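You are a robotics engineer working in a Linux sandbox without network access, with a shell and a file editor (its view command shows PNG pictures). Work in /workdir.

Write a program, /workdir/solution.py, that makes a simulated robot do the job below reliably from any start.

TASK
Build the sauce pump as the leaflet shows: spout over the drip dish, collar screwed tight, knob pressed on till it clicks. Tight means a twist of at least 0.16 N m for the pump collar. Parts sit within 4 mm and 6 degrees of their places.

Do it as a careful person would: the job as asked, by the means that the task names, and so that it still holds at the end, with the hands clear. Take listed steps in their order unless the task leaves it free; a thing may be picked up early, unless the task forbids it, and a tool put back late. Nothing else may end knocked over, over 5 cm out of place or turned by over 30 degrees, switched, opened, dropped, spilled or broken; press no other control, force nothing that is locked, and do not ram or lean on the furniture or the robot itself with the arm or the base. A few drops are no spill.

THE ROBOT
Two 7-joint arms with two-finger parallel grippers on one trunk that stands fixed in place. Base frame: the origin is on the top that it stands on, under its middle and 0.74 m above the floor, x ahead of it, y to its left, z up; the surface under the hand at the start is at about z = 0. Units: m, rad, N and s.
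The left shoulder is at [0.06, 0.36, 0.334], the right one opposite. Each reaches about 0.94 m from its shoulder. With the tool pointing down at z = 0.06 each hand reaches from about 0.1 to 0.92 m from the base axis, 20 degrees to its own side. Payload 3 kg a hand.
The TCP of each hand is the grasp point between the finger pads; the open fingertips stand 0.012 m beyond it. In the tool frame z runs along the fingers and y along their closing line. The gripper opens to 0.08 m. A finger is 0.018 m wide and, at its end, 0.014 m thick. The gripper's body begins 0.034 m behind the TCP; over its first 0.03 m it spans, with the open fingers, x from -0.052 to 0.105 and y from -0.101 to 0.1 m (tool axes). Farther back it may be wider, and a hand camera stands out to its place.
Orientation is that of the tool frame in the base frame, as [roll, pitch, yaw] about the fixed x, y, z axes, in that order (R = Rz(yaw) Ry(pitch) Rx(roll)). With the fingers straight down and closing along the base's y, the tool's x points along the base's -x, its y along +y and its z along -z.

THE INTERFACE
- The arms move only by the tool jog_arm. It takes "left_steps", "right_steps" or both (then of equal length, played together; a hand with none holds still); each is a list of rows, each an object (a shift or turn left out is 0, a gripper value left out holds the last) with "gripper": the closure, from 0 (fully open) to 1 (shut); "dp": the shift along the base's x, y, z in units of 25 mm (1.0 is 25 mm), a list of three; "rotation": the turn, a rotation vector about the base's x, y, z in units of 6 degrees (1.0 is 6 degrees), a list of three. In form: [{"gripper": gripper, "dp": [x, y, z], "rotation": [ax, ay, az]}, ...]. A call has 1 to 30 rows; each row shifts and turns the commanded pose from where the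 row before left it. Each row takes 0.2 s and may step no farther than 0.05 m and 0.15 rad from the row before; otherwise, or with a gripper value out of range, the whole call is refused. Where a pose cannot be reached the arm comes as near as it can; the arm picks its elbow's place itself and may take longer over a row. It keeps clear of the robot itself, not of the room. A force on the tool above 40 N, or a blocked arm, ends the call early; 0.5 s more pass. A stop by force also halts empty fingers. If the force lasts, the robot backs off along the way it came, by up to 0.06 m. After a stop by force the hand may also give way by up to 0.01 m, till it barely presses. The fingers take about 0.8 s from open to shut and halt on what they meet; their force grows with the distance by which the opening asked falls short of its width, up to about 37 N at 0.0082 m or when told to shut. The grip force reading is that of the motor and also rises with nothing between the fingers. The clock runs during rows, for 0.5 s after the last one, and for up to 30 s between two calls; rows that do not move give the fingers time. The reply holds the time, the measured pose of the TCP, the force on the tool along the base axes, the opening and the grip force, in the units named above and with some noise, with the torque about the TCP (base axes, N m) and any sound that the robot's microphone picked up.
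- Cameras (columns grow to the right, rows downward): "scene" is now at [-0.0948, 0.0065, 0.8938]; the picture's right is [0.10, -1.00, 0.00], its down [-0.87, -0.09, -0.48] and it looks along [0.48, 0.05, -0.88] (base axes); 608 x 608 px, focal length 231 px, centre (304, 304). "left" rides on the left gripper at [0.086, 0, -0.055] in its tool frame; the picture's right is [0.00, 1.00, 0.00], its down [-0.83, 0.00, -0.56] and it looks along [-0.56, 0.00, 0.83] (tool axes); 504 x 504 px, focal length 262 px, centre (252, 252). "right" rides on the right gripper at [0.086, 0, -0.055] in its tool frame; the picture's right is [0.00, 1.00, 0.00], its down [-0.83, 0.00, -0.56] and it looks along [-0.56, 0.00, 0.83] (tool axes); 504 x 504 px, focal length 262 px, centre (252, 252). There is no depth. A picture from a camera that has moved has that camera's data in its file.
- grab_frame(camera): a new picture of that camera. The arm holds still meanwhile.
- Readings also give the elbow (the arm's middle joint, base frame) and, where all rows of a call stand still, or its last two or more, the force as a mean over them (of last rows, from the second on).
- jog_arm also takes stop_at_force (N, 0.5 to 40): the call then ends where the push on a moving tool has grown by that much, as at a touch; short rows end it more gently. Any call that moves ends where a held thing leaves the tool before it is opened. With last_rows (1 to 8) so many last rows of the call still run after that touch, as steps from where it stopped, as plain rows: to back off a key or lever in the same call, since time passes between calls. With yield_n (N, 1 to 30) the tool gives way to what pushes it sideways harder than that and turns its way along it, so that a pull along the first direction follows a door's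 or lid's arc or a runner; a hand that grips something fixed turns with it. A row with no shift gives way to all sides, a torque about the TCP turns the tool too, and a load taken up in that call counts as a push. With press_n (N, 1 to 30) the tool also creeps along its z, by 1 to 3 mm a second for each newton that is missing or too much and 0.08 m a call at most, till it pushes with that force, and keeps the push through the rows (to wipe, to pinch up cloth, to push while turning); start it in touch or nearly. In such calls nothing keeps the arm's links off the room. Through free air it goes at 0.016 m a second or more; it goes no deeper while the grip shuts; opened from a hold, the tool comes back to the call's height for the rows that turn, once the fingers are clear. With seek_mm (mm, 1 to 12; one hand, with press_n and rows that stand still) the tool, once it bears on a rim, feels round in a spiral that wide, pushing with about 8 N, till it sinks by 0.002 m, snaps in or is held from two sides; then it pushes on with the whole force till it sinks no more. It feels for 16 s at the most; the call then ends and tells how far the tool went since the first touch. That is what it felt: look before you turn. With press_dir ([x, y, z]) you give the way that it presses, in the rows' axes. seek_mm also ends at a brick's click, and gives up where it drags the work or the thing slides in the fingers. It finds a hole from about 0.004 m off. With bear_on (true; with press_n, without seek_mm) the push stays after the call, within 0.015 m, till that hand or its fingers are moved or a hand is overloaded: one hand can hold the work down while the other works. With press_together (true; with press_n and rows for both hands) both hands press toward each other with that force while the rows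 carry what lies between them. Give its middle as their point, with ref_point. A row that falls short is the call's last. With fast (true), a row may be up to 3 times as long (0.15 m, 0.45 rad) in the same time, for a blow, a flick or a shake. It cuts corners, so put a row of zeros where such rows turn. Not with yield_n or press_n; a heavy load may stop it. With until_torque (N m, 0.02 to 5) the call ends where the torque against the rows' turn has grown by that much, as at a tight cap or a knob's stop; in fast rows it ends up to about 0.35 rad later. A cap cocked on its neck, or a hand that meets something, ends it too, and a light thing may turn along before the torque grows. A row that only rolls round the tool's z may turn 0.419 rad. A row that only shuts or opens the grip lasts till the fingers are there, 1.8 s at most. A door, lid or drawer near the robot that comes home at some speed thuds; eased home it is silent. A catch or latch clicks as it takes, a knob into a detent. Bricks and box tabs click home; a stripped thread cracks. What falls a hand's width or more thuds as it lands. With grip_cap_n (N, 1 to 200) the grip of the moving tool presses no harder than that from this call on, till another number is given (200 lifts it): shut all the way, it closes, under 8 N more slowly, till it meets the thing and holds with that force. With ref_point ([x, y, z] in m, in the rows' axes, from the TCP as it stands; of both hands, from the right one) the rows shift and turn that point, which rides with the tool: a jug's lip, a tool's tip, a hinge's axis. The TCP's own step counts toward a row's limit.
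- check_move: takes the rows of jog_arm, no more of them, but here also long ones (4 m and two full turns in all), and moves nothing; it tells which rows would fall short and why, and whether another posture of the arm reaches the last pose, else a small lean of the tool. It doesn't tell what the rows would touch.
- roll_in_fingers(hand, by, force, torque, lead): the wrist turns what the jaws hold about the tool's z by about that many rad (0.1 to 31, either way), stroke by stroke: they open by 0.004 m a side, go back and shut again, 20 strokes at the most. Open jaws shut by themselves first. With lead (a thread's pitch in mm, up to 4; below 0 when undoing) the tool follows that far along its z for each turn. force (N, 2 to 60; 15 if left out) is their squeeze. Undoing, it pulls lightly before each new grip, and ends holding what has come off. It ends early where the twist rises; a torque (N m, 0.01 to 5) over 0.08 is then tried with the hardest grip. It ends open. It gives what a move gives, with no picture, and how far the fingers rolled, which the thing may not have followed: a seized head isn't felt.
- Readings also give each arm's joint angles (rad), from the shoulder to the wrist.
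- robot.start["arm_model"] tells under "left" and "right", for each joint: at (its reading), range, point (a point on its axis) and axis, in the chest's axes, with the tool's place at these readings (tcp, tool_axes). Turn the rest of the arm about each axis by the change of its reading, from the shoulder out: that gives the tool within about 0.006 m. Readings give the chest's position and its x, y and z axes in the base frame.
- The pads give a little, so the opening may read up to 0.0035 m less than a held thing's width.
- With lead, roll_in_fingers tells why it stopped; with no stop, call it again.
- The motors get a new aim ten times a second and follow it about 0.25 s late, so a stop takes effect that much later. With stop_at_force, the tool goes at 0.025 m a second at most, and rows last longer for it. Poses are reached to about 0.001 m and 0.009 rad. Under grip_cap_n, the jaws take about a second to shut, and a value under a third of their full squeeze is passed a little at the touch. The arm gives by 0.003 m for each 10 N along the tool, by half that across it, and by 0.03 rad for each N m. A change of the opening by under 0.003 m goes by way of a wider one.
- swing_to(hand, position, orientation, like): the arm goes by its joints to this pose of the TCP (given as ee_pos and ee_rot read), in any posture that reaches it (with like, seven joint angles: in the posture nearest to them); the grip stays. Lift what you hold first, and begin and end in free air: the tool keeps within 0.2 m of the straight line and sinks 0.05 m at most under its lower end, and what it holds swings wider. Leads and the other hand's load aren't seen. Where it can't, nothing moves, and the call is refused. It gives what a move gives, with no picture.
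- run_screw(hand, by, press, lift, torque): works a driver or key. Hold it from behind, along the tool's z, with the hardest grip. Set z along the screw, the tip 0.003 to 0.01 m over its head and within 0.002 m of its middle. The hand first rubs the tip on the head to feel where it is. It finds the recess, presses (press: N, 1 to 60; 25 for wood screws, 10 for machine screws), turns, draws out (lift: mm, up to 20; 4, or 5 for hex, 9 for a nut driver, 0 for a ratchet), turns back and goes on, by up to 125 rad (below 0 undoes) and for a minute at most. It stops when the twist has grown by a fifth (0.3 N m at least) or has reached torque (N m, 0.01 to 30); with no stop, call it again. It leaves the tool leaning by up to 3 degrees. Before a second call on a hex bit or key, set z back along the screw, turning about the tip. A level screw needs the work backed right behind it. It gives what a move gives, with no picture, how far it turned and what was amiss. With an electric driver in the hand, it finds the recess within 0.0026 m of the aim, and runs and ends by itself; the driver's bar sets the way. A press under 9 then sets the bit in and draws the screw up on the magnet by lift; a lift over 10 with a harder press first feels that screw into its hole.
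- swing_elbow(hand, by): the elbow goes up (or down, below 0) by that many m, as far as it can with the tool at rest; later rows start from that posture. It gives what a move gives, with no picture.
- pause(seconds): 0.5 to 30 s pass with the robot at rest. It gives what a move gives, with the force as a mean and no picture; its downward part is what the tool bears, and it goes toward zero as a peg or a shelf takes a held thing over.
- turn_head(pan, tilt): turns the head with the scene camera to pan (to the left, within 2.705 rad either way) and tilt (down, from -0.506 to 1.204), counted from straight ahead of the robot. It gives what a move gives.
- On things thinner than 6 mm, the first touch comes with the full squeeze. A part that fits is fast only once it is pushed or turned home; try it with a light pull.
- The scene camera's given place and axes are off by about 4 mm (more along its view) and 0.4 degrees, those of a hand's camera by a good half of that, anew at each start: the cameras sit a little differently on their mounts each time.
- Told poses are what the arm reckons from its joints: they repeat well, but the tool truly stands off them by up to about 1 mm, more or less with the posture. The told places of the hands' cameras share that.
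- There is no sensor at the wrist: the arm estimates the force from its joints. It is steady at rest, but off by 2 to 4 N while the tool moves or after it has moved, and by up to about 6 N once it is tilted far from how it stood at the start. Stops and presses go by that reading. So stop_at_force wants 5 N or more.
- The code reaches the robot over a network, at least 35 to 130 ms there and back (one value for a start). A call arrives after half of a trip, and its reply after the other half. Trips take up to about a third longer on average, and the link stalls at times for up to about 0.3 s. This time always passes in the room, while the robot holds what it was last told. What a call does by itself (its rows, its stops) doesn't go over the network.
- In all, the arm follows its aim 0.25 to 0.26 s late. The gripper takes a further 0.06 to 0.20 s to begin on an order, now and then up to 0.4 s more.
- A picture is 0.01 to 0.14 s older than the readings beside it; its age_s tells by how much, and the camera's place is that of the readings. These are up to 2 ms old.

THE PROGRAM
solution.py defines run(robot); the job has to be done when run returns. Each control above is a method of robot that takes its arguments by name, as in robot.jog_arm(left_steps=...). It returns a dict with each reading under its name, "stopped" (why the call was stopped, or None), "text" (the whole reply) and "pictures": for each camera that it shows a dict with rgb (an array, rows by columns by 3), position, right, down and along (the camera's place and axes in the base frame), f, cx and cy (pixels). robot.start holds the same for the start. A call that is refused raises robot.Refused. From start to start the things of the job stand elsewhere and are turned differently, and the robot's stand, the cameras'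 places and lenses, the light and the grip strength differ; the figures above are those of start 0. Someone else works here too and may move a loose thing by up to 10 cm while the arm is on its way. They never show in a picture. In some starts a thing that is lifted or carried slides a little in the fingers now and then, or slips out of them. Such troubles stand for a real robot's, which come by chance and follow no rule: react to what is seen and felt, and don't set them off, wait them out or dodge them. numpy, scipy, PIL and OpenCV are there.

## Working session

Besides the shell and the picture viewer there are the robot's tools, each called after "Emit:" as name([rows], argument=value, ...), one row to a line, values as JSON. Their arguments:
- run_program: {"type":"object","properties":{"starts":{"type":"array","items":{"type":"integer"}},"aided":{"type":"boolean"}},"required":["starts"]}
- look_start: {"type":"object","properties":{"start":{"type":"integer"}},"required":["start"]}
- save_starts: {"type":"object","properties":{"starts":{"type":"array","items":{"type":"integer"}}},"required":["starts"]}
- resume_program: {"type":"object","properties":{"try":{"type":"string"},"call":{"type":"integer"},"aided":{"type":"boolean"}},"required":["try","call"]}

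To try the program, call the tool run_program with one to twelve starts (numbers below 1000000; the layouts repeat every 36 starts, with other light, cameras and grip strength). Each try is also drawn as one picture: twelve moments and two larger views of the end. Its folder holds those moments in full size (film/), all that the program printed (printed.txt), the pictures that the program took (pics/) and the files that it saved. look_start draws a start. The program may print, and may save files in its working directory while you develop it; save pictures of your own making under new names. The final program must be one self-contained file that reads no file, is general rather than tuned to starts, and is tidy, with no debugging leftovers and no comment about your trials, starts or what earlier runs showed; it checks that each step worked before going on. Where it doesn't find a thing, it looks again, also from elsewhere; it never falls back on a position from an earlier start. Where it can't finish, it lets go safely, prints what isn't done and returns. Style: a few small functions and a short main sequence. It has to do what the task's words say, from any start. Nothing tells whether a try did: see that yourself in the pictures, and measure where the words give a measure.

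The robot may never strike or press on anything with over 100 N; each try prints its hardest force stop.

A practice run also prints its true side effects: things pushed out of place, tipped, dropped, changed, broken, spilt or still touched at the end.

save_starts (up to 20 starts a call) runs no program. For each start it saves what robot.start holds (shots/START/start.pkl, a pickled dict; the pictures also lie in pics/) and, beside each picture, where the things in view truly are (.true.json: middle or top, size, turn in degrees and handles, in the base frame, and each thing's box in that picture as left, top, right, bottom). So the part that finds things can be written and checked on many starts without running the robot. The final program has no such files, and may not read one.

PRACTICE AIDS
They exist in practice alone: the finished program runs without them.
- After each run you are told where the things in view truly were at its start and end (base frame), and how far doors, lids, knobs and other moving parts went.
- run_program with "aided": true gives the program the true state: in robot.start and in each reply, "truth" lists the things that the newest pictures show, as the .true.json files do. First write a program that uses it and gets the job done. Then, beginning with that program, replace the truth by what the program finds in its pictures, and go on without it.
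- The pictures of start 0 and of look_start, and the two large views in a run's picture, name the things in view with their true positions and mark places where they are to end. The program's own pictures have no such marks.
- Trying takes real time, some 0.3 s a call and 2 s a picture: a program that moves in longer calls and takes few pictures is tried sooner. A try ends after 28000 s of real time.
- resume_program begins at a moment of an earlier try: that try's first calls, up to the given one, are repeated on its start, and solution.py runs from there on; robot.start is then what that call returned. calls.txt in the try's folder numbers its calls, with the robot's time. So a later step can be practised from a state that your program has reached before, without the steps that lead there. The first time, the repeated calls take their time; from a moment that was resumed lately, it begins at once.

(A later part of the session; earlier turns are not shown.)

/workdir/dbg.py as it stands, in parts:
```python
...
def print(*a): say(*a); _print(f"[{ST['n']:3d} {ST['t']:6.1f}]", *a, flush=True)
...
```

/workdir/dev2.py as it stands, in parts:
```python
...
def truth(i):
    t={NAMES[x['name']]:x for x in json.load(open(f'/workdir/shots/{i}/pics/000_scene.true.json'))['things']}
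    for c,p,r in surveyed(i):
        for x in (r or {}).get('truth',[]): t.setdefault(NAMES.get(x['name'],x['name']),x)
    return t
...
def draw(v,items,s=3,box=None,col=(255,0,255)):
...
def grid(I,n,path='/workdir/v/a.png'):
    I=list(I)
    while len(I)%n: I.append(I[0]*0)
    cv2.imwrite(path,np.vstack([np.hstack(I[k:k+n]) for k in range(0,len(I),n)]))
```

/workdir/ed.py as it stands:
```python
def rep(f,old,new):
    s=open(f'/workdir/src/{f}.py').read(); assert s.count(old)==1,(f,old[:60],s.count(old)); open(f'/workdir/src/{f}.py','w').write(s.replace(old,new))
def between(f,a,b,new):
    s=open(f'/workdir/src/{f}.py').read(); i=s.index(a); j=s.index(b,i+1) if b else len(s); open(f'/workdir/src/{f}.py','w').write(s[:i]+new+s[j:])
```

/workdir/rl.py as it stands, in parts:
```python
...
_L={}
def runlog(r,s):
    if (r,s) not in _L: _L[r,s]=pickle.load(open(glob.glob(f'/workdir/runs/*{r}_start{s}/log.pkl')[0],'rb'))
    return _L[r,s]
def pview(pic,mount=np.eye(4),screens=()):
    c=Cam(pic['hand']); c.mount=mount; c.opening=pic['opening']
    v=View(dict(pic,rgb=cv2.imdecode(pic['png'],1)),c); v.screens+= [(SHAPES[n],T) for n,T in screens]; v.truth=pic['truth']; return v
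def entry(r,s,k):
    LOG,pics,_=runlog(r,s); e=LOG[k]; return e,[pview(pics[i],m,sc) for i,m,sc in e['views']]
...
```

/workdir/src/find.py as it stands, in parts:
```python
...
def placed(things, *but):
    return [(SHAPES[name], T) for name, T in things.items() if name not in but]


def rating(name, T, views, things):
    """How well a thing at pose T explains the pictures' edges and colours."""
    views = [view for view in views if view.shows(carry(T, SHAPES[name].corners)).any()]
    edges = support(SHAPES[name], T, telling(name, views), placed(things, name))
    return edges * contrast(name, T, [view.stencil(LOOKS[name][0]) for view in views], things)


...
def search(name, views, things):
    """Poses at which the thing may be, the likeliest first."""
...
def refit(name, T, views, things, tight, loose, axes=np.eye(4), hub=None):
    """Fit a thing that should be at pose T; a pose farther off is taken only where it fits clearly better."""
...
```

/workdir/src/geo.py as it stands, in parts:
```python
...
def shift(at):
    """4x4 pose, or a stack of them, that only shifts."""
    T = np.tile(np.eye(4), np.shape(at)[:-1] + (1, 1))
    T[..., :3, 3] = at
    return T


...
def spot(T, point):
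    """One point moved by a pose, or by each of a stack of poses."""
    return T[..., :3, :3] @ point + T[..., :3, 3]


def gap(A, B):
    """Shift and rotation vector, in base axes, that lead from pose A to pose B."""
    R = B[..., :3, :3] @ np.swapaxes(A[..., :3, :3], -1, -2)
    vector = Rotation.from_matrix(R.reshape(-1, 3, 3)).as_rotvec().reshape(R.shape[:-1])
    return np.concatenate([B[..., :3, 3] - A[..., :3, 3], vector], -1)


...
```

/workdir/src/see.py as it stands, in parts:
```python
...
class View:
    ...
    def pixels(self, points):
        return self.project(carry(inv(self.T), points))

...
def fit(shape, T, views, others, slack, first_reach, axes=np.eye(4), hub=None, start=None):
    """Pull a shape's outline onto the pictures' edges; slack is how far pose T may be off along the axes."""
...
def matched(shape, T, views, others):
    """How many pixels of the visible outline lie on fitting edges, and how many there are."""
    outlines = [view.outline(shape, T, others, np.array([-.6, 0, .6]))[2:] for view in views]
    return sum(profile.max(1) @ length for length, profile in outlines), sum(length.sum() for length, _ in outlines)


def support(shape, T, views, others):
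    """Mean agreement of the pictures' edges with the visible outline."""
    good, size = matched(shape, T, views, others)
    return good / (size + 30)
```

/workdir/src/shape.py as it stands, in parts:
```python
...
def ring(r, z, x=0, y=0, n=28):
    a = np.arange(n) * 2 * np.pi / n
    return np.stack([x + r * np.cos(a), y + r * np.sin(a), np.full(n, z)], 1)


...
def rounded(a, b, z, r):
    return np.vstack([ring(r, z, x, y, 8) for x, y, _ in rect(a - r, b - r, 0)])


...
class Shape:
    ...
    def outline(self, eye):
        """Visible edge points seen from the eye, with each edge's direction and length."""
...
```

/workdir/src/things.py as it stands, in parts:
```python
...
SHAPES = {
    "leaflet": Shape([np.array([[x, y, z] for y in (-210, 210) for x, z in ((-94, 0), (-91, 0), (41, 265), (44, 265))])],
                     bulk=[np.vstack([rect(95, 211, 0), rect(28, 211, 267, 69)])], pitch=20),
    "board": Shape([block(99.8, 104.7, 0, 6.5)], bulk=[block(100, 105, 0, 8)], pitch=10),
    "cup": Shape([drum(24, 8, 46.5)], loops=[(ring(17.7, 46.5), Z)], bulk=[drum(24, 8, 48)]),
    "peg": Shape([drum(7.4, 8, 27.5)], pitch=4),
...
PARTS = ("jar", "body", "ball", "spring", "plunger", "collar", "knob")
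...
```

```bash
cd /workdir && cat > t35.py <<'E'
exec(open('rl.py').read())
# search NAME in the survey that ends at call C:  run start name C...
r,s,name=sys.argv[1:4]
LOG,pics,states=runlog(r,s); W0=states[0][3]; M=dict(zip(('left','right'),states[0][4]))
for C in map(int,sys.argv[4:]):
    ks=[i for i,p in enumerate(pics) if p['call']<=C][-8:]
    V=[pview(pics[i],M[pics[i]['hand']]) for i in ks]; tr={}
    for v in V: tr.update(v.truth)
    W={n:T for n,T in W0.items() if n not in PARTS[PARTS.index(name):]}
    t0=time.time(); F=search(name,V,W); x=tr.get(name)
    print(C,f'{time.time()-t0:.0f}s truth',x and (x['centre'],x['tilt'],x['yaw']))
    for T in F[:6]: print('    ',spot(T,SHAPES[name].middle),'tilt',np.degrees(np.arccos(T[2,2])).round(),'up',T[2,:3].round(2),'rat',round(rating(name,T,V,W),3))
E
python3 t35.py 034 127 jar 23 114 146 175 210 242 & python3 t35.py 034 119 jar 23 70 107 196 387 > o2.txt; wait; cat o2.txt; W=170 ./lg 034 119 107 170 | grep -v search | head -90
```

```text
23 8s truth ([0.368, 0.474, 0.066], 0, 171.0)
     [0.3665 0.4734 0.0656] tilt 0.0 up [-0.  0.  1.] rat 0.702
     [0.3665 0.4734 0.0656] tilt 0.0 up [-0.  0.  1.] rat 0.7
     [0.3669 0.4734 0.0675] tilt 178.0 up [ 0.03 -0.   -1.  ] rat 0.639
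     [0.3669 0.4734 0.0674] tilt 178.0 up [ 0.03 -0.   -1.  ] rat 0.639
     [0.3667 0.4716 0.0661] tilt 179.0 up [ 0.01 -0.   -1.  ] rat 0.522
     [0.3668 0.471  0.0679] tilt 90.0 up [-1.    0.01  0.  ] rat 0.664
114 7s truth ([0.463, 0.385, 0.063], 89, -179.0)
     [0.4614 0.3842 0.0622] tilt 89.0 up [-0.99 -0.16  0.02] rat 0.813
     [0.462  0.3844 0.062 ] tilt 172.0 up [-0.02 -0.13 -0.99] rat 0.759
     [0.4614 0.3835 0.0648] tilt 92.0 up [-0.99  0.14 -0.03] rat 0.558
     [0.4614 0.3835 0.0648] tilt 92.0 up [-0.99  0.14 -0.03] rat 0.559
     [0.4609 0.3844 0.0625] tilt 10.0 up [-0.02  0.18  0.98] rat 0.571
     [0.4609 0.3844 0.0625] tilt 10.0 up [-0.02  0.18  0.98] rat 0.573
146 7s truth ([0.463, 0.384, 0.063], 89, -179.0)
     [0.4613 0.3835 0.0617] tilt 89.0 up [-0.99 -0.14  0.02] rat 0.759
     [0.4613 0.3835 0.0617] tilt 89.0 up [-0.99 -0.15  0.02] rat 0.765
     [0.4613 0.3835 0.0617] tilt 89.0 up [-0.99 -0.14  0.02] rat 0.761
     [0.4622 0.3828 0.0626] tilt 172.0 up [-0.03 -0.13 -0.99] rat 0.772
     [0.4622 0.3829 0.0626] tilt 172.0 up [-0.03 -0.13 -0.99] rat 0.772
     [0.4614 0.3829 0.0646] tilt 92.0 up [-0.99  0.14 -0.03] rat 0.657
175 7s truth ([0.463, 0.39, 0.063], 89, -179.0)
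     [0.4617 0.3886 0.0621] tilt 89.0 up [-0.99 -0.16  0.02] rat 0.794
     [0.4621 0.3888 0.0615] tilt 172.0 up [ 0.01 -0.14 -0.99] rat 0.712
     [0.4614 0.3881 0.0644] tilt 91.0 up [-0.99  0.15 -0.02] rat 0.643
     [0.461  0.3884 0.0613] tilt 173.0 up [ 0.01 -0.12 -0.99] rat 0.592
     [0.4612 0.3882 0.0621] tilt 10.0 up [-0.02  0.17  0.99] rat 0.638
     [0.4609 0.3882 0.062 ] tilt 9.0 up [-0.02  0.16  0.99] rat 0.627
210 7s truth ([0.461, 0.394, 0.059], 89, -179.0)
     [0.4596 0.3927 0.0587] tilt 89.0 up [-1.    0.    0.02] rat 0.777
     [0.46   0.3932 0.0586] tilt 178.0 up [-0.01  0.03 -1.  ] rat 0.756
     [0.4595 0.3916 0.057 ] tilt 92.0 up [-1.   -0.02 -0.03] rat 0.699
     [0.4595 0.3916 0.0569] tilt 92.0 up [-1.   -0.02 -0.03] rat 0.698
     [0.4596 0.3933 0.0588] tilt 1.0 up [-0.02  0.01  1.  ] rat 0.471
242 6s truth ([0.461, 0.39, 0.059], 89, -179.0)
     [0.461  0.3899 0.0597] tilt 89.0 up [-1.    0.04  0.02] rat 0.714
     [0.4615 0.3893 0.061 ] tilt 176.0 up [-0.03  0.06 -1.  ] rat 0.622
     [0.4615 0.3893 0.0609] tilt 176.0 up [-0.03  0.06 -1.  ] rat 0.621
     [0.4611 0.3894 0.0605] tilt 177.0 up [-0.03  0.05 -1.  ] rat 0.638
     [0.4598 0.3894 0.0612] tilt 91.0 up [-1.    0.01 -0.02] rat 0.558
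     [0.462  0.389  0.0578] tilt 92.0 up [-1.   -0.07 -0.03] rat 0.7
23 9s truth ([0.311, 0.464, 0.066], 0, 107.0)
     [0.3095 0.4634 0.066 ] tilt 0.0 up [-0.01 -0.    1.  ] rat 0.769
     [0.3101 0.4639 0.0696] tilt 91.0 up [-1.    0.02 -0.02] rat 0.657
     [0.3091 0.4633 0.0672] tilt 89.0 up [-1.    0.01  0.02] rat 0.647
     [0.3095 0.4653 0.068 ] tilt 178.0 up [ 0.03 -0.03 -1.  ] rat 0.61
     [0.3094 0.47   0.0636] tilt 92.0 up [-1.   -0.09 -0.03] rat 0.606
     [0.3087 0.4666 0.068 ] tilt 90.0 up [-1.    0.02  0.01] rat 0.487
70 8s truth ([0.301, 0.515, 0.064], 8, 115.0)
     [0.3    0.5159 0.0639] tilt 8.0 up [-0.07 -0.12  0.99] rat 0.699
     [0.3    0.5157 0.0639] tilt 8.0 up [-0.07 -0.12  0.99] rat 0.692
     [0.3007 0.5173 0.0638] tilt 174.0 up [-0.07  0.09 -0.99] rat 0.651
     [0.3007 0.5173 0.0637] tilt 174.0 up [-0.07  0.09 -0.99] rat 0.65
     [0.3    0.5115 0.0657] tilt 94.0 up [-0.99 -0.09 -0.07] rat 0.497
     [0.3008 0.516  0.0618] tilt 88.0 up [-0.99  0.1   0.04] rat 0.562
107 8s truth ([0.244, 0.592, 0.031], 86, 111.0)
     [0.2443 0.5919 0.0308] tilt 86.0 up [-0.    1.    0.08] rat 0.728
     [0.2452 0.593  0.0356] tilt 91.0 up [-0.09  1.   -0.02] rat 0.578
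     [0.2461 0.5908 0.0336] tilt 90.0 up [0.09 1.   0.01] rat 0.699
     [0.2467 0.5898 0.0336] tilt 89.0 up [0.09 1.   0.01] rat 0.673
     [0.2439 0.5942 0.0355] tilt 96.0 up [ 0.01  0.99 -0.11] rat 0.443
     [0.2448 0.582  0.0657] tilt 82.0 up [-0.99  0.02  0.14] rat 0.408
196 8s truth ([0.217, 0.67, 0.062], 4, 111.0)
387 8s truth ([0.217, 0.67, 0.062], 4, 111.0)
[107 226.4] R swing_to -> [432.7 -359.6 644.8] w80.0 F [-0.4 -1.6 -0.9] 
[107 226.4] choose jar 0.003 0.1s ('left', 'axis', array([0.29, -0.77, -0.57]), 'open', 21, 'final', 4.36)
[108 257.9] L jog 1  0.737 -> [432.7 359.5 643.5] w20.8 F [0.5 0.1 -0.8] 
[109 260.8] L swing_to -> [151.3 672.8 75.] w20.8 F [-0.9 -1.5 -0.3] 
[110 260.8] #11 sight jar moved [0.1 -0.3 -0.2] [-0.6 -0.5 0.1] sup 0.89 rat 0.85 | err [-0.4 0.9 -0.2] tilt 86.2/86 yaw -159/111.0
[111 262.5] L jog 1 [4.4 -12.3 -10.1] {saf 15} -> [156.3 661.5 65.9] w20.8 F [-1.2 -0.2 -0.3] 
[112 265.3] L jog 3 [15.6 -42.8 -30.9] {saf 10} -> [171.1 618.3 35.4] w20.8 F [-0.4 -0.9 -1.4] 
[113 266.4] L jog 1  1.0 -> [171.3 618.4 35.3] w3.0 F [0.1 -1. -1.4] 
[114 266.4] #12 s_load jar moved [-0.6 -0.9 0.] [-0.1 -0.2 -0.2] sup 0.73 | err [-0.7 0.8 -0.5] tilt 86.5/86 yaw -159/105.0
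[115 270.5] L jog 4 [0. 0. 60.] {saf 25} -> [170.8 619. 94.9] w3.0 F [-0.9 -0.5 -3.5] 
[116 270.5] #13 s_load jar moved [-0. -0.3 -0.2] [-0.2 0.2 -0.2] sup 0.73 | err [-1.1 0.3 -1.1] tilt 86.8/86 yaw -160/102.0
[117 274.3] L swing_to -> [481.9 325.1 245.7] w3.0 F [0.4 0.3 -4.2] 
[118 275.7] L swing_to -> [410.8 102.7 232.3] w3.0 F [-0.5 -0.3 -1.] 
[119 275.7] #14 s_load jar moved [0.3 -0.1 -0.1] [0.1 0.1 -0.2] sup 0.63 | err [-0.4 -0.9 0.8] tilt 0.4/1 yaw -1/-91.0
[119 275.7] #15 s_built stand moved [-0.4 -1. 0.2] sup 0.83 | err [-0.4 -1.3 0.2] tilt 0.0/0 yaw 179/-91.0
[120 278.2] L jog 2 [0.7 37.6 0.2] {saf 15} -> [411.4 138.7 233.5] w3.0 F [-0.4 -1.4 -2.4] 
[121 281.8] L jog 15 [0.1 0.9 -21.5] {saf 6} -> [411.2 140.7 212.] w3.0 F [-0.5 -0.8 -2.] 
[122 281.8] #16 s_load jar moved [0.1 -5.7 -2.3] [6.4 -0.3 -0.2] sup 0.72 | err [0.4 -6.5 -1.6] tilt 6.0/1 yaw -2/-91.0
[122 281.8] #17 s_built stand moved [-0.2 -0.3 0.1] sup 0.75 | err [-0.2 -0.5 0.1] tilt 0.0/0 yaw 178/-91.0
[123 283.3] L jog 2 [0.5 10.8 -0.9] {saf 15} -> [411.7 152. 211.] w3.0 F [-1.6 -0.9 -0.7] 
[124 287.0] L jog 30 [0.1 -0.3 -88.] {saf 6} -> [411.8 150.9 172.8] w2.7 F [0.5 -2.4 -2.6] STOP15 force 
[125 287.0] #18 s_load jar moved [-0. 0.3 -0.3] [-0.3 -0.7 -0.9] sup 0.60 | err [-0.6 -6.4 -1.7] tilt 0.9/8 yaw -3/-91.0
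[125 287.0] #19 s_built stand moved [-0.3 -1. 0.1] sup 0.86 | err [-0.3 -1.3 0.1] tilt 0.0/0 yaw 179/-91.0
[126 288.2] L jog 1 [0.1 1.3 2.5] {saf 15} -> [411.7 150.7 175.] w3.0 F [0.2 -6.2 -2.9] 
[127 289.5] L jog 30 [-0.1 1.3 -52.2] {saf 6} -> [412. 150.8 174.8] w3.0 F [-0.1 -3.9 -1.6] STOP3 force 
[128 289.5] #20 s_load jar moved [-0.4 -21.4 6.6] [-9.1 -0.3 0.1] sup 0.65 | err [-0.6 -27.4 5.1] tilt 9.1/8 yaw -2/-91.0
[128 289.5] #21 s_built stand moved [-0.2 -0.9 -0.] sup 0.83 | err [-0.2 -1.2 0.] tilt 0.0/0 yaw 178/-91.0
[129 291.2] L jog 2 [0.7 13.2 8.] {saf 15} -> [412.7 164.3 182.6] w3.0 F [-2.4 -7. -1.] 
[130 292.4] L jog 30 [0.2 -0.1 -62.2] {saf 6} -> [412.8 164.4 182.4] w3.0 F [-1.2 -3.7 -1.3] STOP3 force 
[131 292.4] #22 s_load jar moved [-1. -15.4 6.4] [-2.3 0.7 -1.] sup 0.81 | err [-1. -28.8 5.9] tilt 2.3/15 yaw -3/-91.0
[131 292.4] #23 s_built stand moved [-0.2 -0.5 0.2] sup 0.70 | err [-0.2 -1.7 0.2] tilt 0.0/0 yaw 178/-91.0
[132 294.3] L jog 1 [0.4 16.9 5.1] {saf 15} -> [412.9 181.6 187.8] w3.0 F [-0.1 -5.7 -3.2] 
[133 295.4] L jog 30 [0.5 -0.3 -71.2] {saf 6} -> [413.6 182.2 188.3] w3.0 F [-0.2 -3.1 -1.8] STOP3 force 
[134 295.4] #24 s_load jar moved [-0.3 -8.1 5.1] [-1.9 -0.1 -1.3] sup 0.71 | err [-0.7 -28.1 7.3] tilt 2.0/23 yaw -3/-89.0
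[134 295.4] #25 s_built stand moved [-0.4 1.1 0.5] sup 0.62 | err [-1.4 -1.4 0.5] tilt 0.0/0 yaw 179/-90.0
[135 296.9] L jog 1 [-3.8 8.3 4.8] {saf 15} -> [409.8 190.6 193.2] w3.0 F [0.8 -4.4 0.5] 
[136 298.8] L jog 30 [-0.2 -0.4 -79.8] {saf 6} -> [410.2 191.3 184.4] w2.7 F [1.9 0. -0.9] STOP6 force 
[137 298.8] #26 s_load jar moved [0.4 -7.1 5.1] [-2. -0.2 -0.4] sup 0.75 | err [-0.4 -26.3 7.5] tilt 1.6/30 yaw -1/-86.0
[137 298.8] #27 s_built stand moved [-0.5 1.4 0.5] sup 0.63 | err [-1.6 -1.2 0.5] tilt 0.0/0 yaw 179/-90.0
[138 300.0] L jog 1 [1.4 4.7 4.4] {saf 15} -> [410.7 195.2 188.6] w3.0 F [-0.6 -4. -1.1] 
[139 302.0] L jog 30 [1. 1. -78.5] {saf 6} -> [411.2 195.8 177.7] w2.7 F [-1.3 1.4 -3.4] STOP7 force 
[140 302.0] #28 s_load jar moved [0.1 -1.1 3.7] [-1.3 0.2 0.3] sup 0.63 | err [0. -22.5 6.5] tilt 1.7/36 yaw -1/-86.0
[140 302.0] #29 s_built stand moved [-0.6 1.2 0.6] sup 0.66 | err [-1.6 -1.4 0.6] tilt 0.0/0 yaw 179/-90.0
[141 303.3] L jog 1 [-1.2 3.3 5.] {saf 15} -> [409.4 198.9 184.3] w3.0 F [-1.1 -3.8 -3.3] 
[142 304.9] L jog 30 [0.3 0. -76.5] {saf 6} -> [410. 198.6 178.] w2.7 F [-0.3 -1.6 -1.9] STOP5 force 
[143 304.9] #30 s_load jar moved [-0.3 1.1 1.] [0.1 -0.2 -0.8] sup 0.66 | err [-1.2 -20.1 5.4] tilt 0.6/37 yaw -2/-87.0
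[143 304.9] #31 s_built stand moved [-0.6 1.3 0.6] sup 0.68 | err [-1.6 -1.4 0.7] tilt 0.0/0 yaw 179/-90.0
[144 306.1] L jog 1 [-1.1 -3.4 2.2] {saf 15} -> [408.8 196. 180.2] w3.0 F [1.4 0.3 -0.9] 
[145 307.5] L jog 30 [0.1 -0.9 -73.7] {saf 6} -> [409. 195.9 179.5] w2.7 F [2.6 -0.3 0.3] STOP3 force 
[146 307.5] #32 s_load jar moved [-0.1 0.2 0.] [0.1 -0. -0.3] sup 0.69 | err [-1. -19.2 5.8] tilt 0.3/37 yaw -1/-85.0
[146 307.5] #33 s_built stand moved [-0.6 1.3 0.6] sup 0.66 | err [-1.6 -1.3 0.6] tilt 0.0/0 yaw 179/-90.0
[147 308.7] L jog 1 [2.5 1.5 2.6] {saf 15} -> [411.4 197.4 180.9] w3.0 F [0.2 -2.6 -2.2] 
[148 310.4] L jog 30 [0.5 0.5 -74.7] {saf 6} -> [411.9 198.1 174.8] w2.7 F [-0.5 0.3 0.] STOP5 force 
[149 310.4] #34 s_load jar moved [-0.8 -3.3 -1.5] [4.7 0.3 -1.6] sup 0.71 | err [-1.5 -22.1 3.4] tilt 4.3/38 yaw -3/-84.0
[149 310.4] #35 s_built stand moved [-0.5 1.4 0.6] sup 0.66 | err [-1.6 -1.1 0.6] tilt 0.0/0 yaw 179/-90.0
[150 311.8] L jog 1 [-4.7 7.4 -0.3] {saf 15} -> [406.8 205.1 175.2] w2.7 F [1.7 1.5 -2.3] 
[151 313.1] L jog 30 [-0.2 0.5 -72.1] {saf 6} -> [406.4 205.7 174.8] w2.7 F [2. -1.4 -1.9] STOP3 force 
[152 313.1] #36 s_load jar moved [0.4 0.4 -0.6] [0.2 -0.4 -0.3] sup 0.65 | err [-0.3 -22. 5.1] tilt 1.3/42 yaw -1/-84.0
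[152 313.1] #37 s_built stand moved [-0.6 1. 0.6] sup 0.69 | err [-1.6 -1.6 0.6] tilt 0.0/0 yaw 179/-90.0
[153 314.3] L jog 1 [2.4 -3. 1.3] {saf 15} -> [408.5 201.6 175.3] w2.7 F [0.2 0.5 -2.3] 
[154 315.7] L jog 30 [0.7 0.5 -72.1] {saf 6} -> [409.4 202.4 173.2] w2.7 F [1.2 0.3 -0.7] STOP4 force 
[155 315.7] #38 s_load jar moved [2.5 -20.6 5.] [-5.9 0.3 1.5] sup 0.68 | err [2.6 -42.9 10.1] tilt 6.3/43 yaw 0/-82.0
[155 315.7] #39 s_built stand moved [-0.6 1.1 0.6] sup 0.67 | err [-1.6 -1.6 0.6] tilt 0.0/0 yaw 179/-90.0
[156 317.9] L jog 2 [-0.9 20.9 13.2] {saf 15} -> [407.7 221.2 186.3] w3.0 F [0. -3.3 0.] 
[157 321.5] L jog 30 [0.7 2. -79.4] {saf 6} -> [407.9 224.3 153.4] w2.7 F [0.3 -0.7 -2.1] STOP15 force 
[158 321.5] #40 s_load jar moved [5.3 12.5 -29.6] [14.7 -0.4 2.8] sup 0.54 | err [4.8 -14.7 -44.6] tilt 14.9/66 yaw 2/-85.0
[158 321.5] #41 s_built stand moved [-0.7 0.6 0.4] sup 0.68 | err [-1.8 -1.9 0.4] tilt 0.0/0 yaw 179/-90.0
[159 326.3] L jog 5 [0. 0. 92.2] {saf 25} -> [407.6 224.2 245.3] w3.0 F [-0.5 -0.6 -2.] 
[160 326.3] #42 s_load jar moved [-3. 16.3 -43.] [9.9 2.2 -0.8] sup 0.59 | err [1.6 1.9 -87.6] tilt 25.3/65 yaw 1/-84.0
[161 328.0] L swing_to -> [402.4 255.7 309.1] w3.0 F [-1.3 -0.9 -2.9] 
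[162 329.3] L swing_to -> [407.8 197.9 261.] w2.7 F [-0.6 -0.3 -1.6] 
[163 329.3] #43 s_load jar moved [-3.4 46.9 -6.3] [18.5 -1.7 -4.2] sup 0.45 | err [-0.6 11. -86.3] tilt 18.6/91 yaw -6/39.0
[163 329.3] #44 s_built stand moved [-1. 1.1 -0.1] sup 0.63 | err [-2.1 -1.3 -0.1] tilt 0.0/0 yaw 179/-90.0
[164 330.4] L jog 1 [0. 0. 2.8] {saf 25} -> [407.3 198.2 263.9] w2.7 F [0.8 -0.8 -2.7] 
[164 330.4] Mishap: the jar doesn't go in.
[165 330.4] #45 s_load jar moved [2.8 -31.1 6.3] [-18.5 1.9 5.1] sup 0.58 | err [2. -19.8 -80.] tilt 0.3/91 yaw -0/38.0
[166 333.6] L swing_to -> [444.3 397.8 239.8] w3.0 F [-1.1 -0.3 -3.2] 
[167 336.8] L swing_to -> [155.3 673.2 171.3] w3.0 F [-1.3 -1.2 -2.7] 
[168 336.8] #46 s_load jar moved [-0.2 -0.3 1.2] [0.1 -0.3 -0.2] sup 0.47 | err [23.2 -75.3 -24.8] tilt 86.3/6 yaw -160/111.0
[169 339.9] L jog 2 [14.3 -30.3 -11.2] {saf 15} -> [170.2 643.5 159.] w3.0 F [-0.9 -2. -3.3] 
[170 344.0] L jog 17 [-0.1 -0.3 -50.6] {saf 6} -> [170.2 644.4 116.6] w3.0 F [-1.8 -2.3 0.6] STOP17 force 
```

```bash
cd /workdir && cat > t36.py <<'E'
exec(open('rl.py').read())
import re
# refit all logged close-ups of a part with the present model
name=sys.argv[1]; kinds=sys.argv[2].split(','); E=[]
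for d in sorted(sum([glob.glob(f'runs/{p}') for p in sys.argv[3:]],[])):
    if not os.path.exists(d+'/log.pkl'): continue
    r,s=re.match(r'runs/(\d+)_start(\d+)',d).groups()
    LOG,pics,_=runlog(r,s); out=[]
    for k,e in enumerate(LOG):
        if e['kind'] not in kinds or e['name']!=name: continue
        e,V=entry(r,s,k); x=V[-1].truth.get(name)
        if not x: continue
        er=lambda T:norm(spot(T,SHAPES[name].middle)-x['centre'])*1000
        if er(e['T'])>9: continue
        P=refit(name,e['T'],V,e['things'],e['tight'],e['loose'],e['axes'],e['hub'])
        E.append((er(e['P']),er(P)))
        out.append(f"#{k} {er(e['T']):.1f}>{er(e['P']):.1f}>{er(P):.1f}"+('!!' if er(P)>3 else ''))
    print(r,s,' '.join(out),flush=True); _L.clear()
E=np.array(E); print(E.mean(0),np.percentile(E,90,axis=0))
E
python3 t36.py jar sight_load,sight,confirm '034_*' > o1.txt & python3 t36.py jar sight_load,sight,confirm '028_*' '023_*' '027_*' > o2.txt; wait; cat o1.txt o2.txt
```

```text
034 108 #0 2.0>1.1>1.4 #1 0.8>1.2>1.4 #2 1.5>1.6>1.6 #3 1.0>1.0>1.1 #5 1.1>1.2>1.2 #8 1.0>1.0>1.3
034 109 #0 1.7>1.4>1.2 #1 1.9>1.8>1.5 #2 1.5>1.6>1.2 #3 0.8>1.0>0.9 #5 1.0>1.1>1.1 #8 0.9>2.0>1.9
034 114 #0 1.5>0.9>0.9 #1 1.3>0.8>0.8 #2 1.1>1.1>1.1 #3 1.1>1.0>1.0 #5 0.6>0.6>0.6 #8 0.9>1.1>1.1
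034 119 #0 1.2>1.0>1.5 #1 1.5>1.3>1.5 #6 1.6>2.1>2.1 #7 1.9>1.8>1.8 #11 1.3>1.0>1.0 #12 1.8>1.1>1.3 #13 1.4>1.6>7.1!! #14 1.4>1.3>1.3 #16 1.1>6.7>1.2 #18 6.8>6.6>33.2!! #20 6.2>27.9>27.3!! #52 3.4>1.9>1.9 #53 1.8>2.1>2.1 #54 1.6>1.6>1.6 #55 1.7>1.8>1.9 #57 1.4>1.4>1.4 #60 1.3>0.3>0.3
034 120 #0 1.0>1.2>1.3 #1 0.9>1.6>1.6 #2 1.8>1.8>1.8 #3 1.5>1.7>1.6 #5 1.4>1.5>1.5 #8 2.6>1.2>1.3
034 123 #0 1.7>1.9>1.7 #1 1.7>1.5>1.4 #2 1.3>1.5>1.3 #3 1.8>1.9>2.0 #5 1.8>1.7>1.9 #8 1.2>0.9>0.9
034 125 #0 0.4>1.1>1.2 #1 1.4>1.5>1.5 #2 1.4>1.3>1.3 #3 1.0>1.0>1.1 #5 0.9>0.9>0.9 #8 1.1>1.0>1.0
034 127 #0 1.1>1.5>2.0 #1 1.5>1.6>1.8 #9 2.0>1.9>2.0 #10 2.8>1.9>1.9 #11 1.8>1.7>1.7 #15 1.4>2.1>2.0 #16 1.7>3.2>2.6 #17 2.8>4.3>2.3 #18 1.8>3.7>3.0 #19 0.6>3.4>6.8!! #20 3.5>3.3>3.3!! #21 3.2>3.3>3.3!! #22 3.8>3.3>4.4!! #24 3.0>3.0>2.7 #27 1.3>3.4>3.7!!
[2.2022 2.618 ] [3.3284 3.321 ]
023 2 #0 1.3>0.7>0.4 #1 1.7>1.3>1.0 #2 1.5>1.4>1.2 #3 1.1>1.2>0.8 #5 1.7>1.6>1.3 #8 1.2>0.9>0.7
023 40 #0 0.9>3.0>2.8 #1 3.0>5.7>3.0 #2 5.7>5.7>3.2!! #3 6.3>6.2>3.0 #5 6.8>6.7>4.4!! #40 5.6>5.4>3.1!! #41 4.8>5.2>3.1!! #42 5.0>4.9>2.6 #43 5.5>5.6>3.3!! #45 5.5>5.4>3.2!! #47 6.1>5.5>3.3!! #50 3.0>4.8>2.8
023 50 #0 0.8>4.6>2.1 #1 5.3>4.8>2.7 #2 5.1>5.1>3.4!! #3 4.8>4.7>3.0 #5 4.4>4.4>2.2 #7 4.8>4.7>2.4 #9 4.7>5.1>7.7!! #11 4.8>5.0>7.6!! #13 4.8>5.3>7.3!! #15 2.4>2.4>32.7!! #18 1.7>6.0>2.3
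023 66 #0 2.4>1.6>1.7 #1 3.6>2.8>7.1!! #2 2.6>2.5>2.8 #3 3.6>4.6>4.9!! #5 4.5>3.4>3.4!! #8 3.8>2.7>3.2!!
027 2 #0 0.7>1.0>0.8 #1 1.1>1.3>1.3 #2 1.3>1.1>1.4 #4 1.1>0.8>1.3 #5 0.8>0.8>1.1 #6 1.6>1.5>1.7 #7 1.1>1.2>1.2 #9 0.9>0.8>0.9 #12 0.6>1.3>1.2
027 45 #0 0.4>1.0>1.2 #1 1.4>1.3>1.3 #2 0.9>0.6>0.7 #3 0.7>0.9>0.8 #5 1.1>1.2>1.1 #8 0.9>1.5>1.5
027 46 #0 1.7>1.1>0.5 #1 1.1>0.4>0.3 #2 0.7>0.5>0.7 #3 0.7>0.6>0.9 #5 1.0>1.4>1.3 #8 1.0>0.2>0.2
027 54 #0 1.3>0.7>1.3 #1 0.5>1.0>1.3 #2 1.0>1.0>1.3 #3 1.1>1.1>0.9 #5 1.5>1.6>1.5 #8 3.4>1.8>1.8
028 101 #0 1.4>0.6>0.6 #1 1.5>0.7>0.7 #2 1.9>0.6>0.6 #3 1.2>0.9>1.1 #4 0.7>0.8>0.5 #5 1.5>1.5>1.2 #6 1.0>1.4>0.7 #8 1.0>0.9>0.3 #11 2.1>0.5>0.5
028 103 #0 2.9>2.7>2.8 #1 2.2>2.7>2.7 #2 2.1>2.5>2.2 #3 1.8>2.0>1.9 #5 3.0>3.0>2.9 #8 1.9>1.8>1.8
028 77 #0 0.8>1.2>0.9 #1 2.3>2.3>4.2!! #2 1.6>1.1>1.4 #3 1.8>16.7>2.0 #10 6.1>8.1>4.5!! #12 8.0>9.2>5.2!! #18 5.2>6.1>1.4 #20 6.5>6.4>1.8 #22 6.2>8.3>4.8!! #24 8.9>11.6>4.9!! #28 1.8>5.0>1.8 #30 5.3>8.2>2.7 #32 7.8>5.5>1.1 #34 5.4>7.0>1.8 #36 7.1>7.0>0.8 #38 7.6>6.9>1.5 #40 7.0>8.1>4.6!! #41 7.1>6.0>1.2 #42 8.7>1.1>1.1 #43 2.0>2.8>2.7 #44 2.7>2.7>2.7 #45 3.9>3.7>3.7!! #47 3.3>3.3>3.2!! #50 1.5>1.6>1.5
028 80 #0 0.5>1.4>1.2 #1 1.1>1.4>1.3 #2 1.7>1.7>1.6 #3 1.4>1.3>1.3 #5 1.7>1.8>1.7 #8 2.2>2.1>2.1
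028 85 #0 1.2>2.6>2.7 #1 2.5>2.3>2.3 #2 2.8>2.8>2.8 #3 1.0>0.9>0.8 #5 1.4>1.4>1.3 #8 1.4>0.9>0.9
028 88 #0 0.8>1.5>1.5 #1 0.7>2.3>2.3 #2 2.4>2.8>2.8 #3 2.4>2.5>2.5 #4 3.3>3.1>3.1!! #6 2.9>2.8>2.8 #9 2.5>2.2>2.2
028 92 #0 0.7>2.1>2.1 #1 3.0>2.2>2.3 #2 1.6>1.6>1.7 #3 1.4>1.8>1.8 #5 1.6>1.6>1.6 #8 1.9>1.2>1.3
028 94 #0 1.5>3.8>3.8!! #1 1.6>2.3>1.9 #2 1.5>1.9>1.6 #3 1.4>2.4>2.5 #4 3.7>15.5>4.6!! #29 2.1>2.3>2.3
[3.0845 2.3946] [6.1653 4.1272]
```

```bash
cd /workdir && cat > t37.py <<'E'
exec(open('rl.py').read())
I=[]
for a in sys.argv[1:]:
    r,s,k=a.split(':'); e,V=entry(r,s,int(k)); n=e['name']; sh=SHAPES[n]; v=V[-1]; x=v.truth[n]; oth=placed(e['things'],n)
    P=refit(n,e['T'],V,e['things'],e['tight'],e['loose'],e['axes'],e['hub']); Q=fit(sh,e['T'],V,oth,e['tight'],5,e['axes'],e['hub'])
    for T in (Q,P):
        g,z=matched(sh,T,V,oth); er=(spot(T,sh.middle)-x['centre'])*1000
        st=gap(e['T']@shift(e['hub']),T@shift(e['hub']))@np.kron(np.eye(2),e['axes'][:3,:3])/e['loose'] if e['hub'] is not None else 0
        print(a,'good',round(g),'size',round(z),'score',round(g-.5*z),'err',er.round(1),'sigmas',np.round(st,1))
        I.append(draw(v,[(sh,T)],1.1).astype(np.uint8))
grid([I[i] for i in list(range(0,len(I),2))+list(range(1,len(I),2))],len(I)//2)
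E
rm -f v/a.png; python3 t37.py 034:119:13 034:119:18 023:66:1
```

```text
034:119:13 good 655 size 1055 score 127 err [-1.1  0.3 -1. ] sigmas [-0.  -0.   0.  -0.3  0.   0. ]
034:119:13 good 690 size 956 score 212 err [-0.4 -1.5 -6.9] sigmas [-1.8  0.2  1.  -0.2  0.8 -0. ]
034:119:18 good 358 size 667 score 24 err [-0.1 -6.3 -1.9] sigmas [ 0.  -0.1 -0.  -0.6  0.   0.2]
034:119:18 good 546 size 878 score 107 err [ -1.  -33.    6.1] sigmas [-3.3 -0.2  0.9 -0.3 -1.2  0.1]
023:66:1 good 796 size 1251 score 170 err [-0.8  2.3  0.9] sigmas [-0.   1.8  0.1 -0.2 -0.1  0.4]
023:66:1 good 905 size 1160 score 325 err [  0.4   3.3 -11.8] sigmas [-2.8 -0.5  0.9  1.1 -0.1  1.7]
```

View /workdir/v/a.png

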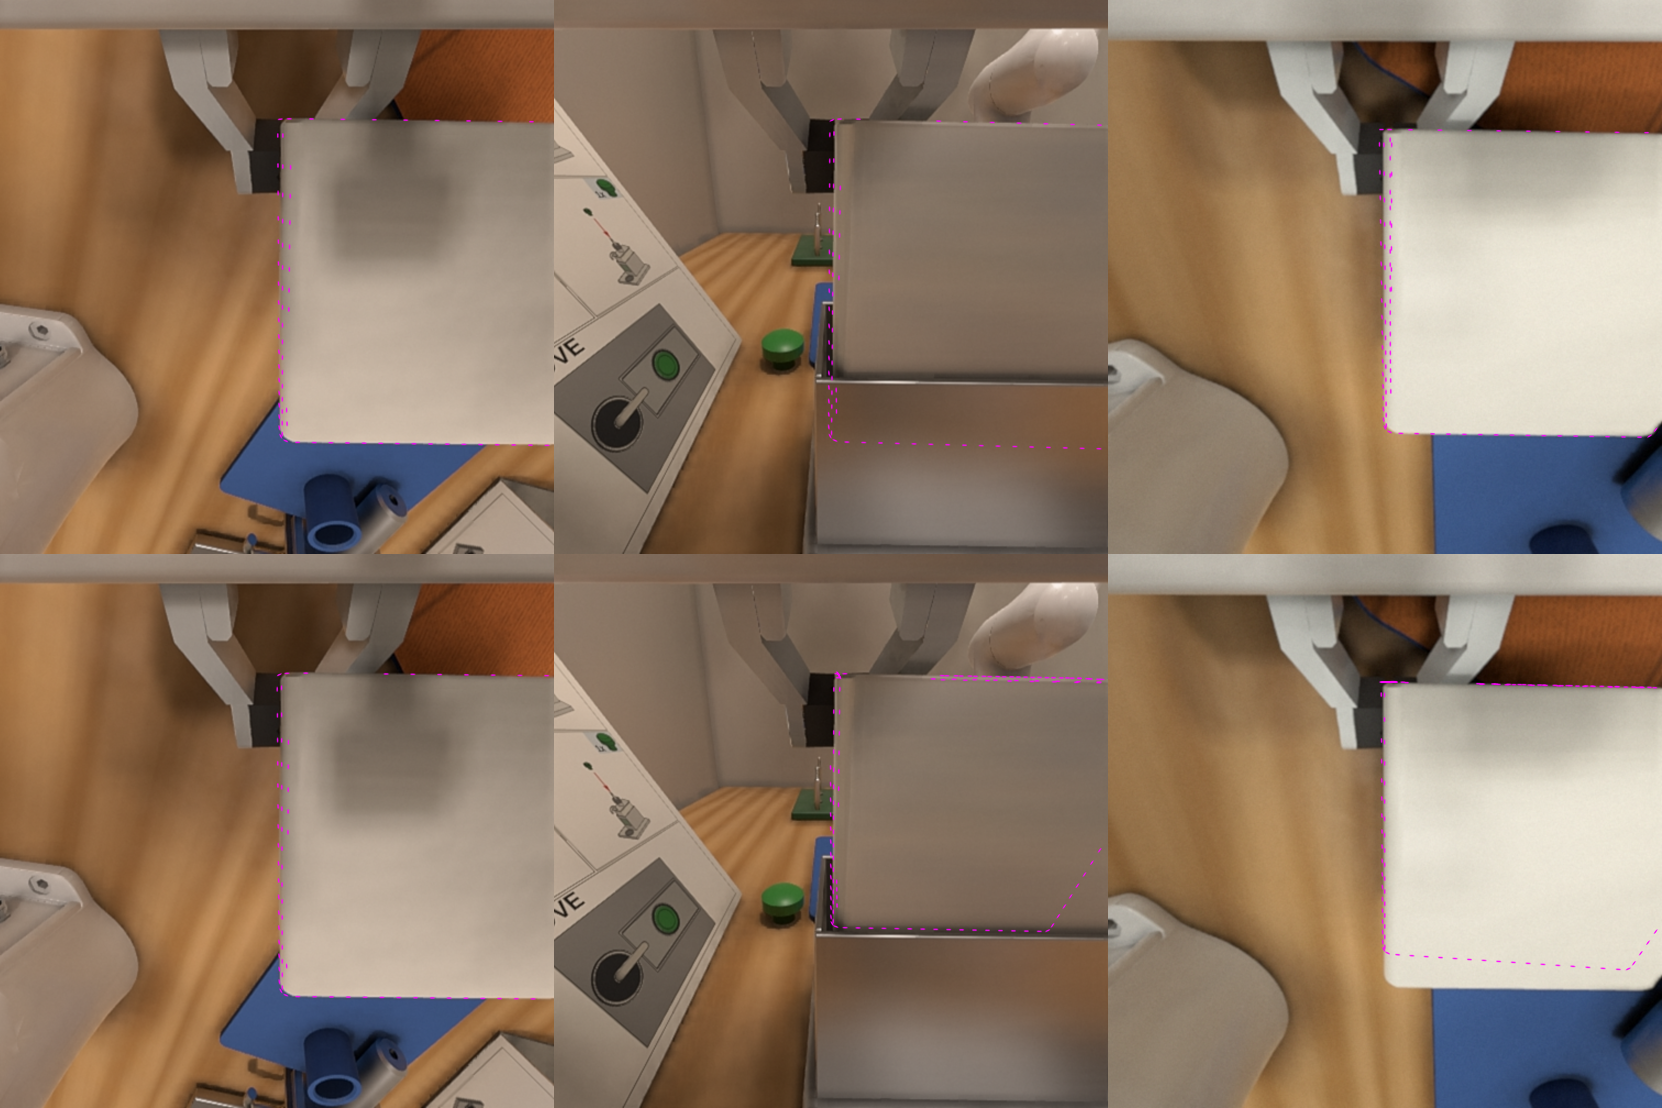

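```bash
cd /workdir && cat > e2.py <<'E'
exec(open('ed.py').read())
between('see','def matched(','def support(','''def matched(shape, T, views, others):
    """How many pixels of the visible outline lie on fitting edges, and how many there are; doubled lines count once."""
    good = size = 0
    for view in views:
        points, normal, length, profile = view.outline(shape, T, others, np.array([-.6, 0, .6]))
        apart = (view.pixels(points)[:, None] - view.pixels(points)) @ [1, 1j] / (normal @ [1, 1j])
        length = length / ((np.abs(apart.real) < 2.5) & (np.abs(apart.imag) <= length / 2)).sum(1)
        good, size = good + profile.max(1) @ length, size + length.sum()
    return good, size


''')
E
python3 e2.py; python3 t36.py jar sight_load,sight,confirm '034_*' > o1.txt & python3 t36.py jar sight_load,sight,confirm '028_*' '023_*' '027_*' > o2.txt; wait; grep -h '!!\|^\[' o1.txt o2.txt
```

```text
034 119 #0 1.2>1.0>1.5 #1 1.5>1.3>1.5 #6 1.6>2.1>2.1 #7 1.9>1.8>1.8 #11 1.3>1.0>1.0 #12 1.8>1.1>1.3 #13 1.4>1.6>7.1!! #14 1.4>1.3>1.3 #16 1.1>6.7>1.2 #18 6.8>6.6>33.2!! #20 6.2>27.9>6.3!! #52 3.4>1.9>1.9 #53 1.8>2.1>2.1 #54 1.6>1.6>1.6 #55 1.7>1.8>1.9 #57 1.4>1.4>1.4 #60 1.3>0.3>0.3
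034 127 #0 1.1>1.5>2.0 #1 1.5>1.6>1.8 #9 2.0>1.9>2.0 #10 2.8>1.9>1.9 #11 1.8>1.7>1.7 #15 1.4>2.1>2.0 #16 1.7>3.2>2.6 #17 2.8>4.3>2.3 #18 1.8>3.7>3.0 #19 0.6>3.4>6.8!! #20 3.5>3.3>3.3!! #21 3.2>3.3>3.3!! #22 3.8>3.3>4.4!! #24 3.0>3.0>2.7 #27 1.3>3.4>3.7!!
[2.2022 2.3084] [3.3284 3.321 ]
023 40 #0 0.9>3.0>2.8 #1 3.0>5.7>3.0 #2 5.7>5.7>3.2!! #3 6.3>6.2>3.0 #5 6.8>6.7>4.4!! #40 5.6>5.4>3.1!! #41 4.8>5.2>3.1!! #42 5.0>4.9>2.6 #43 5.5>5.6>3.3!! #45 5.5>5.4>3.2!! #47 6.1>5.5>3.3!! #50 3.0>4.8>2.8
023 50 #0 0.8>4.6>2.1 #1 5.3>4.8>2.7 #2 5.1>5.1>3.4!! #3 4.8>4.7>3.0 #5 4.4>4.4>2.2 #7 4.8>4.7>2.4 #9 4.7>5.1>7.7!! #11 4.8>5.0>7.6!! #13 4.8>5.3>7.3!! #15 2.4>2.4>32.7!! #18 1.7>6.0>2.3
023 66 #0 2.4>1.6>1.7 #1 3.6>2.8>2.6 #2 2.6>2.5>2.8 #3 3.6>4.6>4.9!! #5 4.5>3.4>3.4!! #8 3.8>2.7>3.2!!
028 77 #0 0.8>1.2>0.9 #1 2.3>2.3>4.2!! #2 1.6>1.1>1.4 #3 1.8>16.7>2.0 #10 6.1>8.1>2.0 #12 8.0>9.2>1.6 #18 5.2>6.1>1.4 #20 6.5>6.4>1.8 #22 6.2>8.3>1.6 #24 8.9>11.6>4.9!! #28 1.8>5.0>1.8 #30 5.3>8.2>2.7 #32 7.8>5.5>1.1 #34 5.4>7.0>1.8 #36 7.1>7.0>0.8 #38 7.6>6.9>1.5 #40 7.0>8.1>2.4 #41 7.1>6.0>1.2 #42 8.7>1.1>1.1 #43 2.0>2.8>2.7 #44 2.7>2.7>2.7 #45 3.9>3.7>3.7!! #47 3.3>3.3>3.2!! #50 1.5>1.6>1.5
028 88 #0 0.8>1.5>1.5 #1 0.7>2.3>2.3 #2 2.4>2.8>2.8 #3 2.4>2.5>2.5 #4 3.3>3.1>3.1!! #6 2.9>2.8>2.8 #9 2.5>2.2>2.2
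028 94 #0 1.5>3.8>3.8!! #1 1.6>2.3>1.9 #2 1.5>1.9>1.6 #3 1.4>2.4>2.5 #4 3.7>15.5>4.6!! #29 2.1>2.3>2.3
[3.0845 2.2726] [6.1653 3.3252]
```

```bash
cd /workdir && cat > e3.py <<'E'
exec(open('ed.py').read())
rep('shape','ring(r, z, x, y, 8)','ring(r, z, x, y, 12)')
E
python3 e3.py; python3 t36.py jar sight_load,sight,confirm '034_*' > o1.txt & python3 t36.py jar sight_load,sight,confirm '028_*' '023_*' '027_*' > o2.txt; wait; grep -h '!!\|^\[' o1.txt o2.txt;  python3 t37.py 034:119:13 034:119:18 023:50:15 023:50:9
```

```text
034 119 #0 1.2>1.0>1.5 #1 1.5>1.3>1.5 #6 1.6>2.1>2.1 #7 1.9>1.8>1.8 #11 1.3>1.0>1.0 #12 1.8>1.1>1.0 #13 1.4>1.6>1.4 #14 1.4>1.3>2.1 #16 1.1>6.7>1.1 #18 6.8>6.6>6.8!! #20 6.2>27.9>5.4!! #52 3.4>1.9>1.9 #53 1.8>2.1>2.1 #54 1.6>1.6>1.6 #55 1.7>1.8>1.9 #57 1.4>1.4>1.5 #60 1.3>0.3>0.4
034 127 #0 1.1>1.5>2.0 #1 1.5>1.6>1.8 #9 2.0>1.9>2.0 #10 2.8>1.9>1.9 #11 1.8>1.7>1.7 #15 1.4>2.1>2.2 #16 1.7>3.2>2.7 #17 2.8>4.3>2.3 #18 1.8>3.7>3.0 #19 0.6>3.4>6.8!! #20 3.5>3.3>3.2!! #21 3.2>3.3>3.2!! #22 3.8>3.3>3.2!! #24 3.0>3.0>3.0 #27 1.3>3.4>3.8!!
[2.2022 1.8068] [3.3284 3.0425]
023 40 #0 0.9>3.0>3.0!! #1 3.0>5.7>3.1!! #2 5.7>5.7>3.2!! #3 6.3>6.2>3.1!! #5 6.8>6.7>4.5!! #40 5.6>5.4>3.2!! #41 4.8>5.2>3.1!! #42 5.0>4.9>2.6 #43 5.5>5.6>3.3!! #45 5.5>5.4>3.1!! #47 6.1>5.5>3.3!! #50 3.0>4.8>3.6!!
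023 50 #0 0.8>4.6>2.3 #1 5.3>4.8>10.4!! #2 5.1>5.1>3.5!! #3 4.8>4.7>2.4 #5 4.4>4.4>2.8 #7 4.8>4.7>2.6 #9 4.7>5.1>7.2!! #11 4.8>5.0>8.9!! #13 4.8>5.3>1.7 #15 2.4>2.4>32.3!! #18 1.7>6.0>2.5
023 66 #0 2.4>1.6>1.5 #1 3.6>2.8>2.4 #2 2.6>2.5>2.5 #3 3.6>4.6>3.7!! #5 4.5>3.4>3.1!! #8 3.8>2.7>3.2!!
028 77 #0 0.8>1.2>0.9 #1 2.3>2.3>4.2!! #2 1.6>1.1>1.4 #3 1.8>16.7>2.0 #10 6.1>8.1>2.0 #12 8.0>9.2>1.6 #18 5.2>6.1>1.4 #20 6.5>6.4>1.8 #22 6.2>8.3>1.6 #24 8.9>11.6>1.1 #28 1.8>5.0>1.8 #30 5.3>8.2>1.3 #32 7.8>5.5>1.9 #34 5.4>7.0>1.8 #36 7.1>7.0>0.9 #38 7.6>6.9>1.5 #40 7.0>8.1>2.1 #41 7.1>6.0>1.2 #42 8.7>1.1>1.2 #43 2.0>2.8>2.7 #44 2.7>2.7>2.6 #45 3.9>3.7>3.7!! #47 3.3>3.3>3.2!! #50 1.5>1.6>1.5
028 88 #0 0.8>1.5>1.5 #1 0.7>2.3>2.5 #2 2.4>2.8>3.0 #3 2.4>2.5>2.8 #4 3.3>3.1>3.5!! #6 2.9>2.8>3.2!! #9 2.5>2.2>2.1
028 94 #0 1.5>3.8>3.7!! #1 1.6>2.3>1.9 #2 1.5>1.9>1.7 #3 1.4>2.4>2.5 #4 3.7>15.5>4.6!! #29 2.1>2.3>2.3
[3.0845 2.2677] [6.1653 3.313 ]
034:119:13 good 552 size 731 score 186 err [-0.8  0.4 -1.1] sigmas [-0.  -0.5 -0.  -0.5  0.  -0. ]
034:119:13 good 552 size 731 score 186 err [-0.8  0.4 -1.1] sigmas [-0.  -0.5 -0.  -0.5  0.  -0. ]
034:119:18 good 352 size 452 score 126 err [-1.3 -6.4 -1.8] sigmas [ 0.  -1.7 -0.  -0.4  0.   0.2]
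034:119:18 good 352 size 452 score 126 err [-1.3 -6.4 -1.8] sigmas [ 0.  -1.7 -0.  -0.4  0.   0.2]
023:50:15 good 54 size 122 score -6 err [ 1.5 -1.6  0.3] sigmas [ 0.  -0.1  0.  -0.2 -0.1  0.4]
023:50:15 good 566 size 1046 score 43 err [-24.7  -4.2 -17. ] sigmas [ 0.9  1.   2.8  0.8 -1.8  0.2]
023:50:9 good 39 size 282 score -102 err [-3.7 -1.5 -1.6] sigmas [ 0.1  0.2 -0.1  0.1 -0.  -0.1]
023:50:9 good 39 size 282 score -102 err [-3.7 -1.5 -1.6] sigmas [ 0.1  0.2 -0.1  0.1 -0.  -0.1]
```

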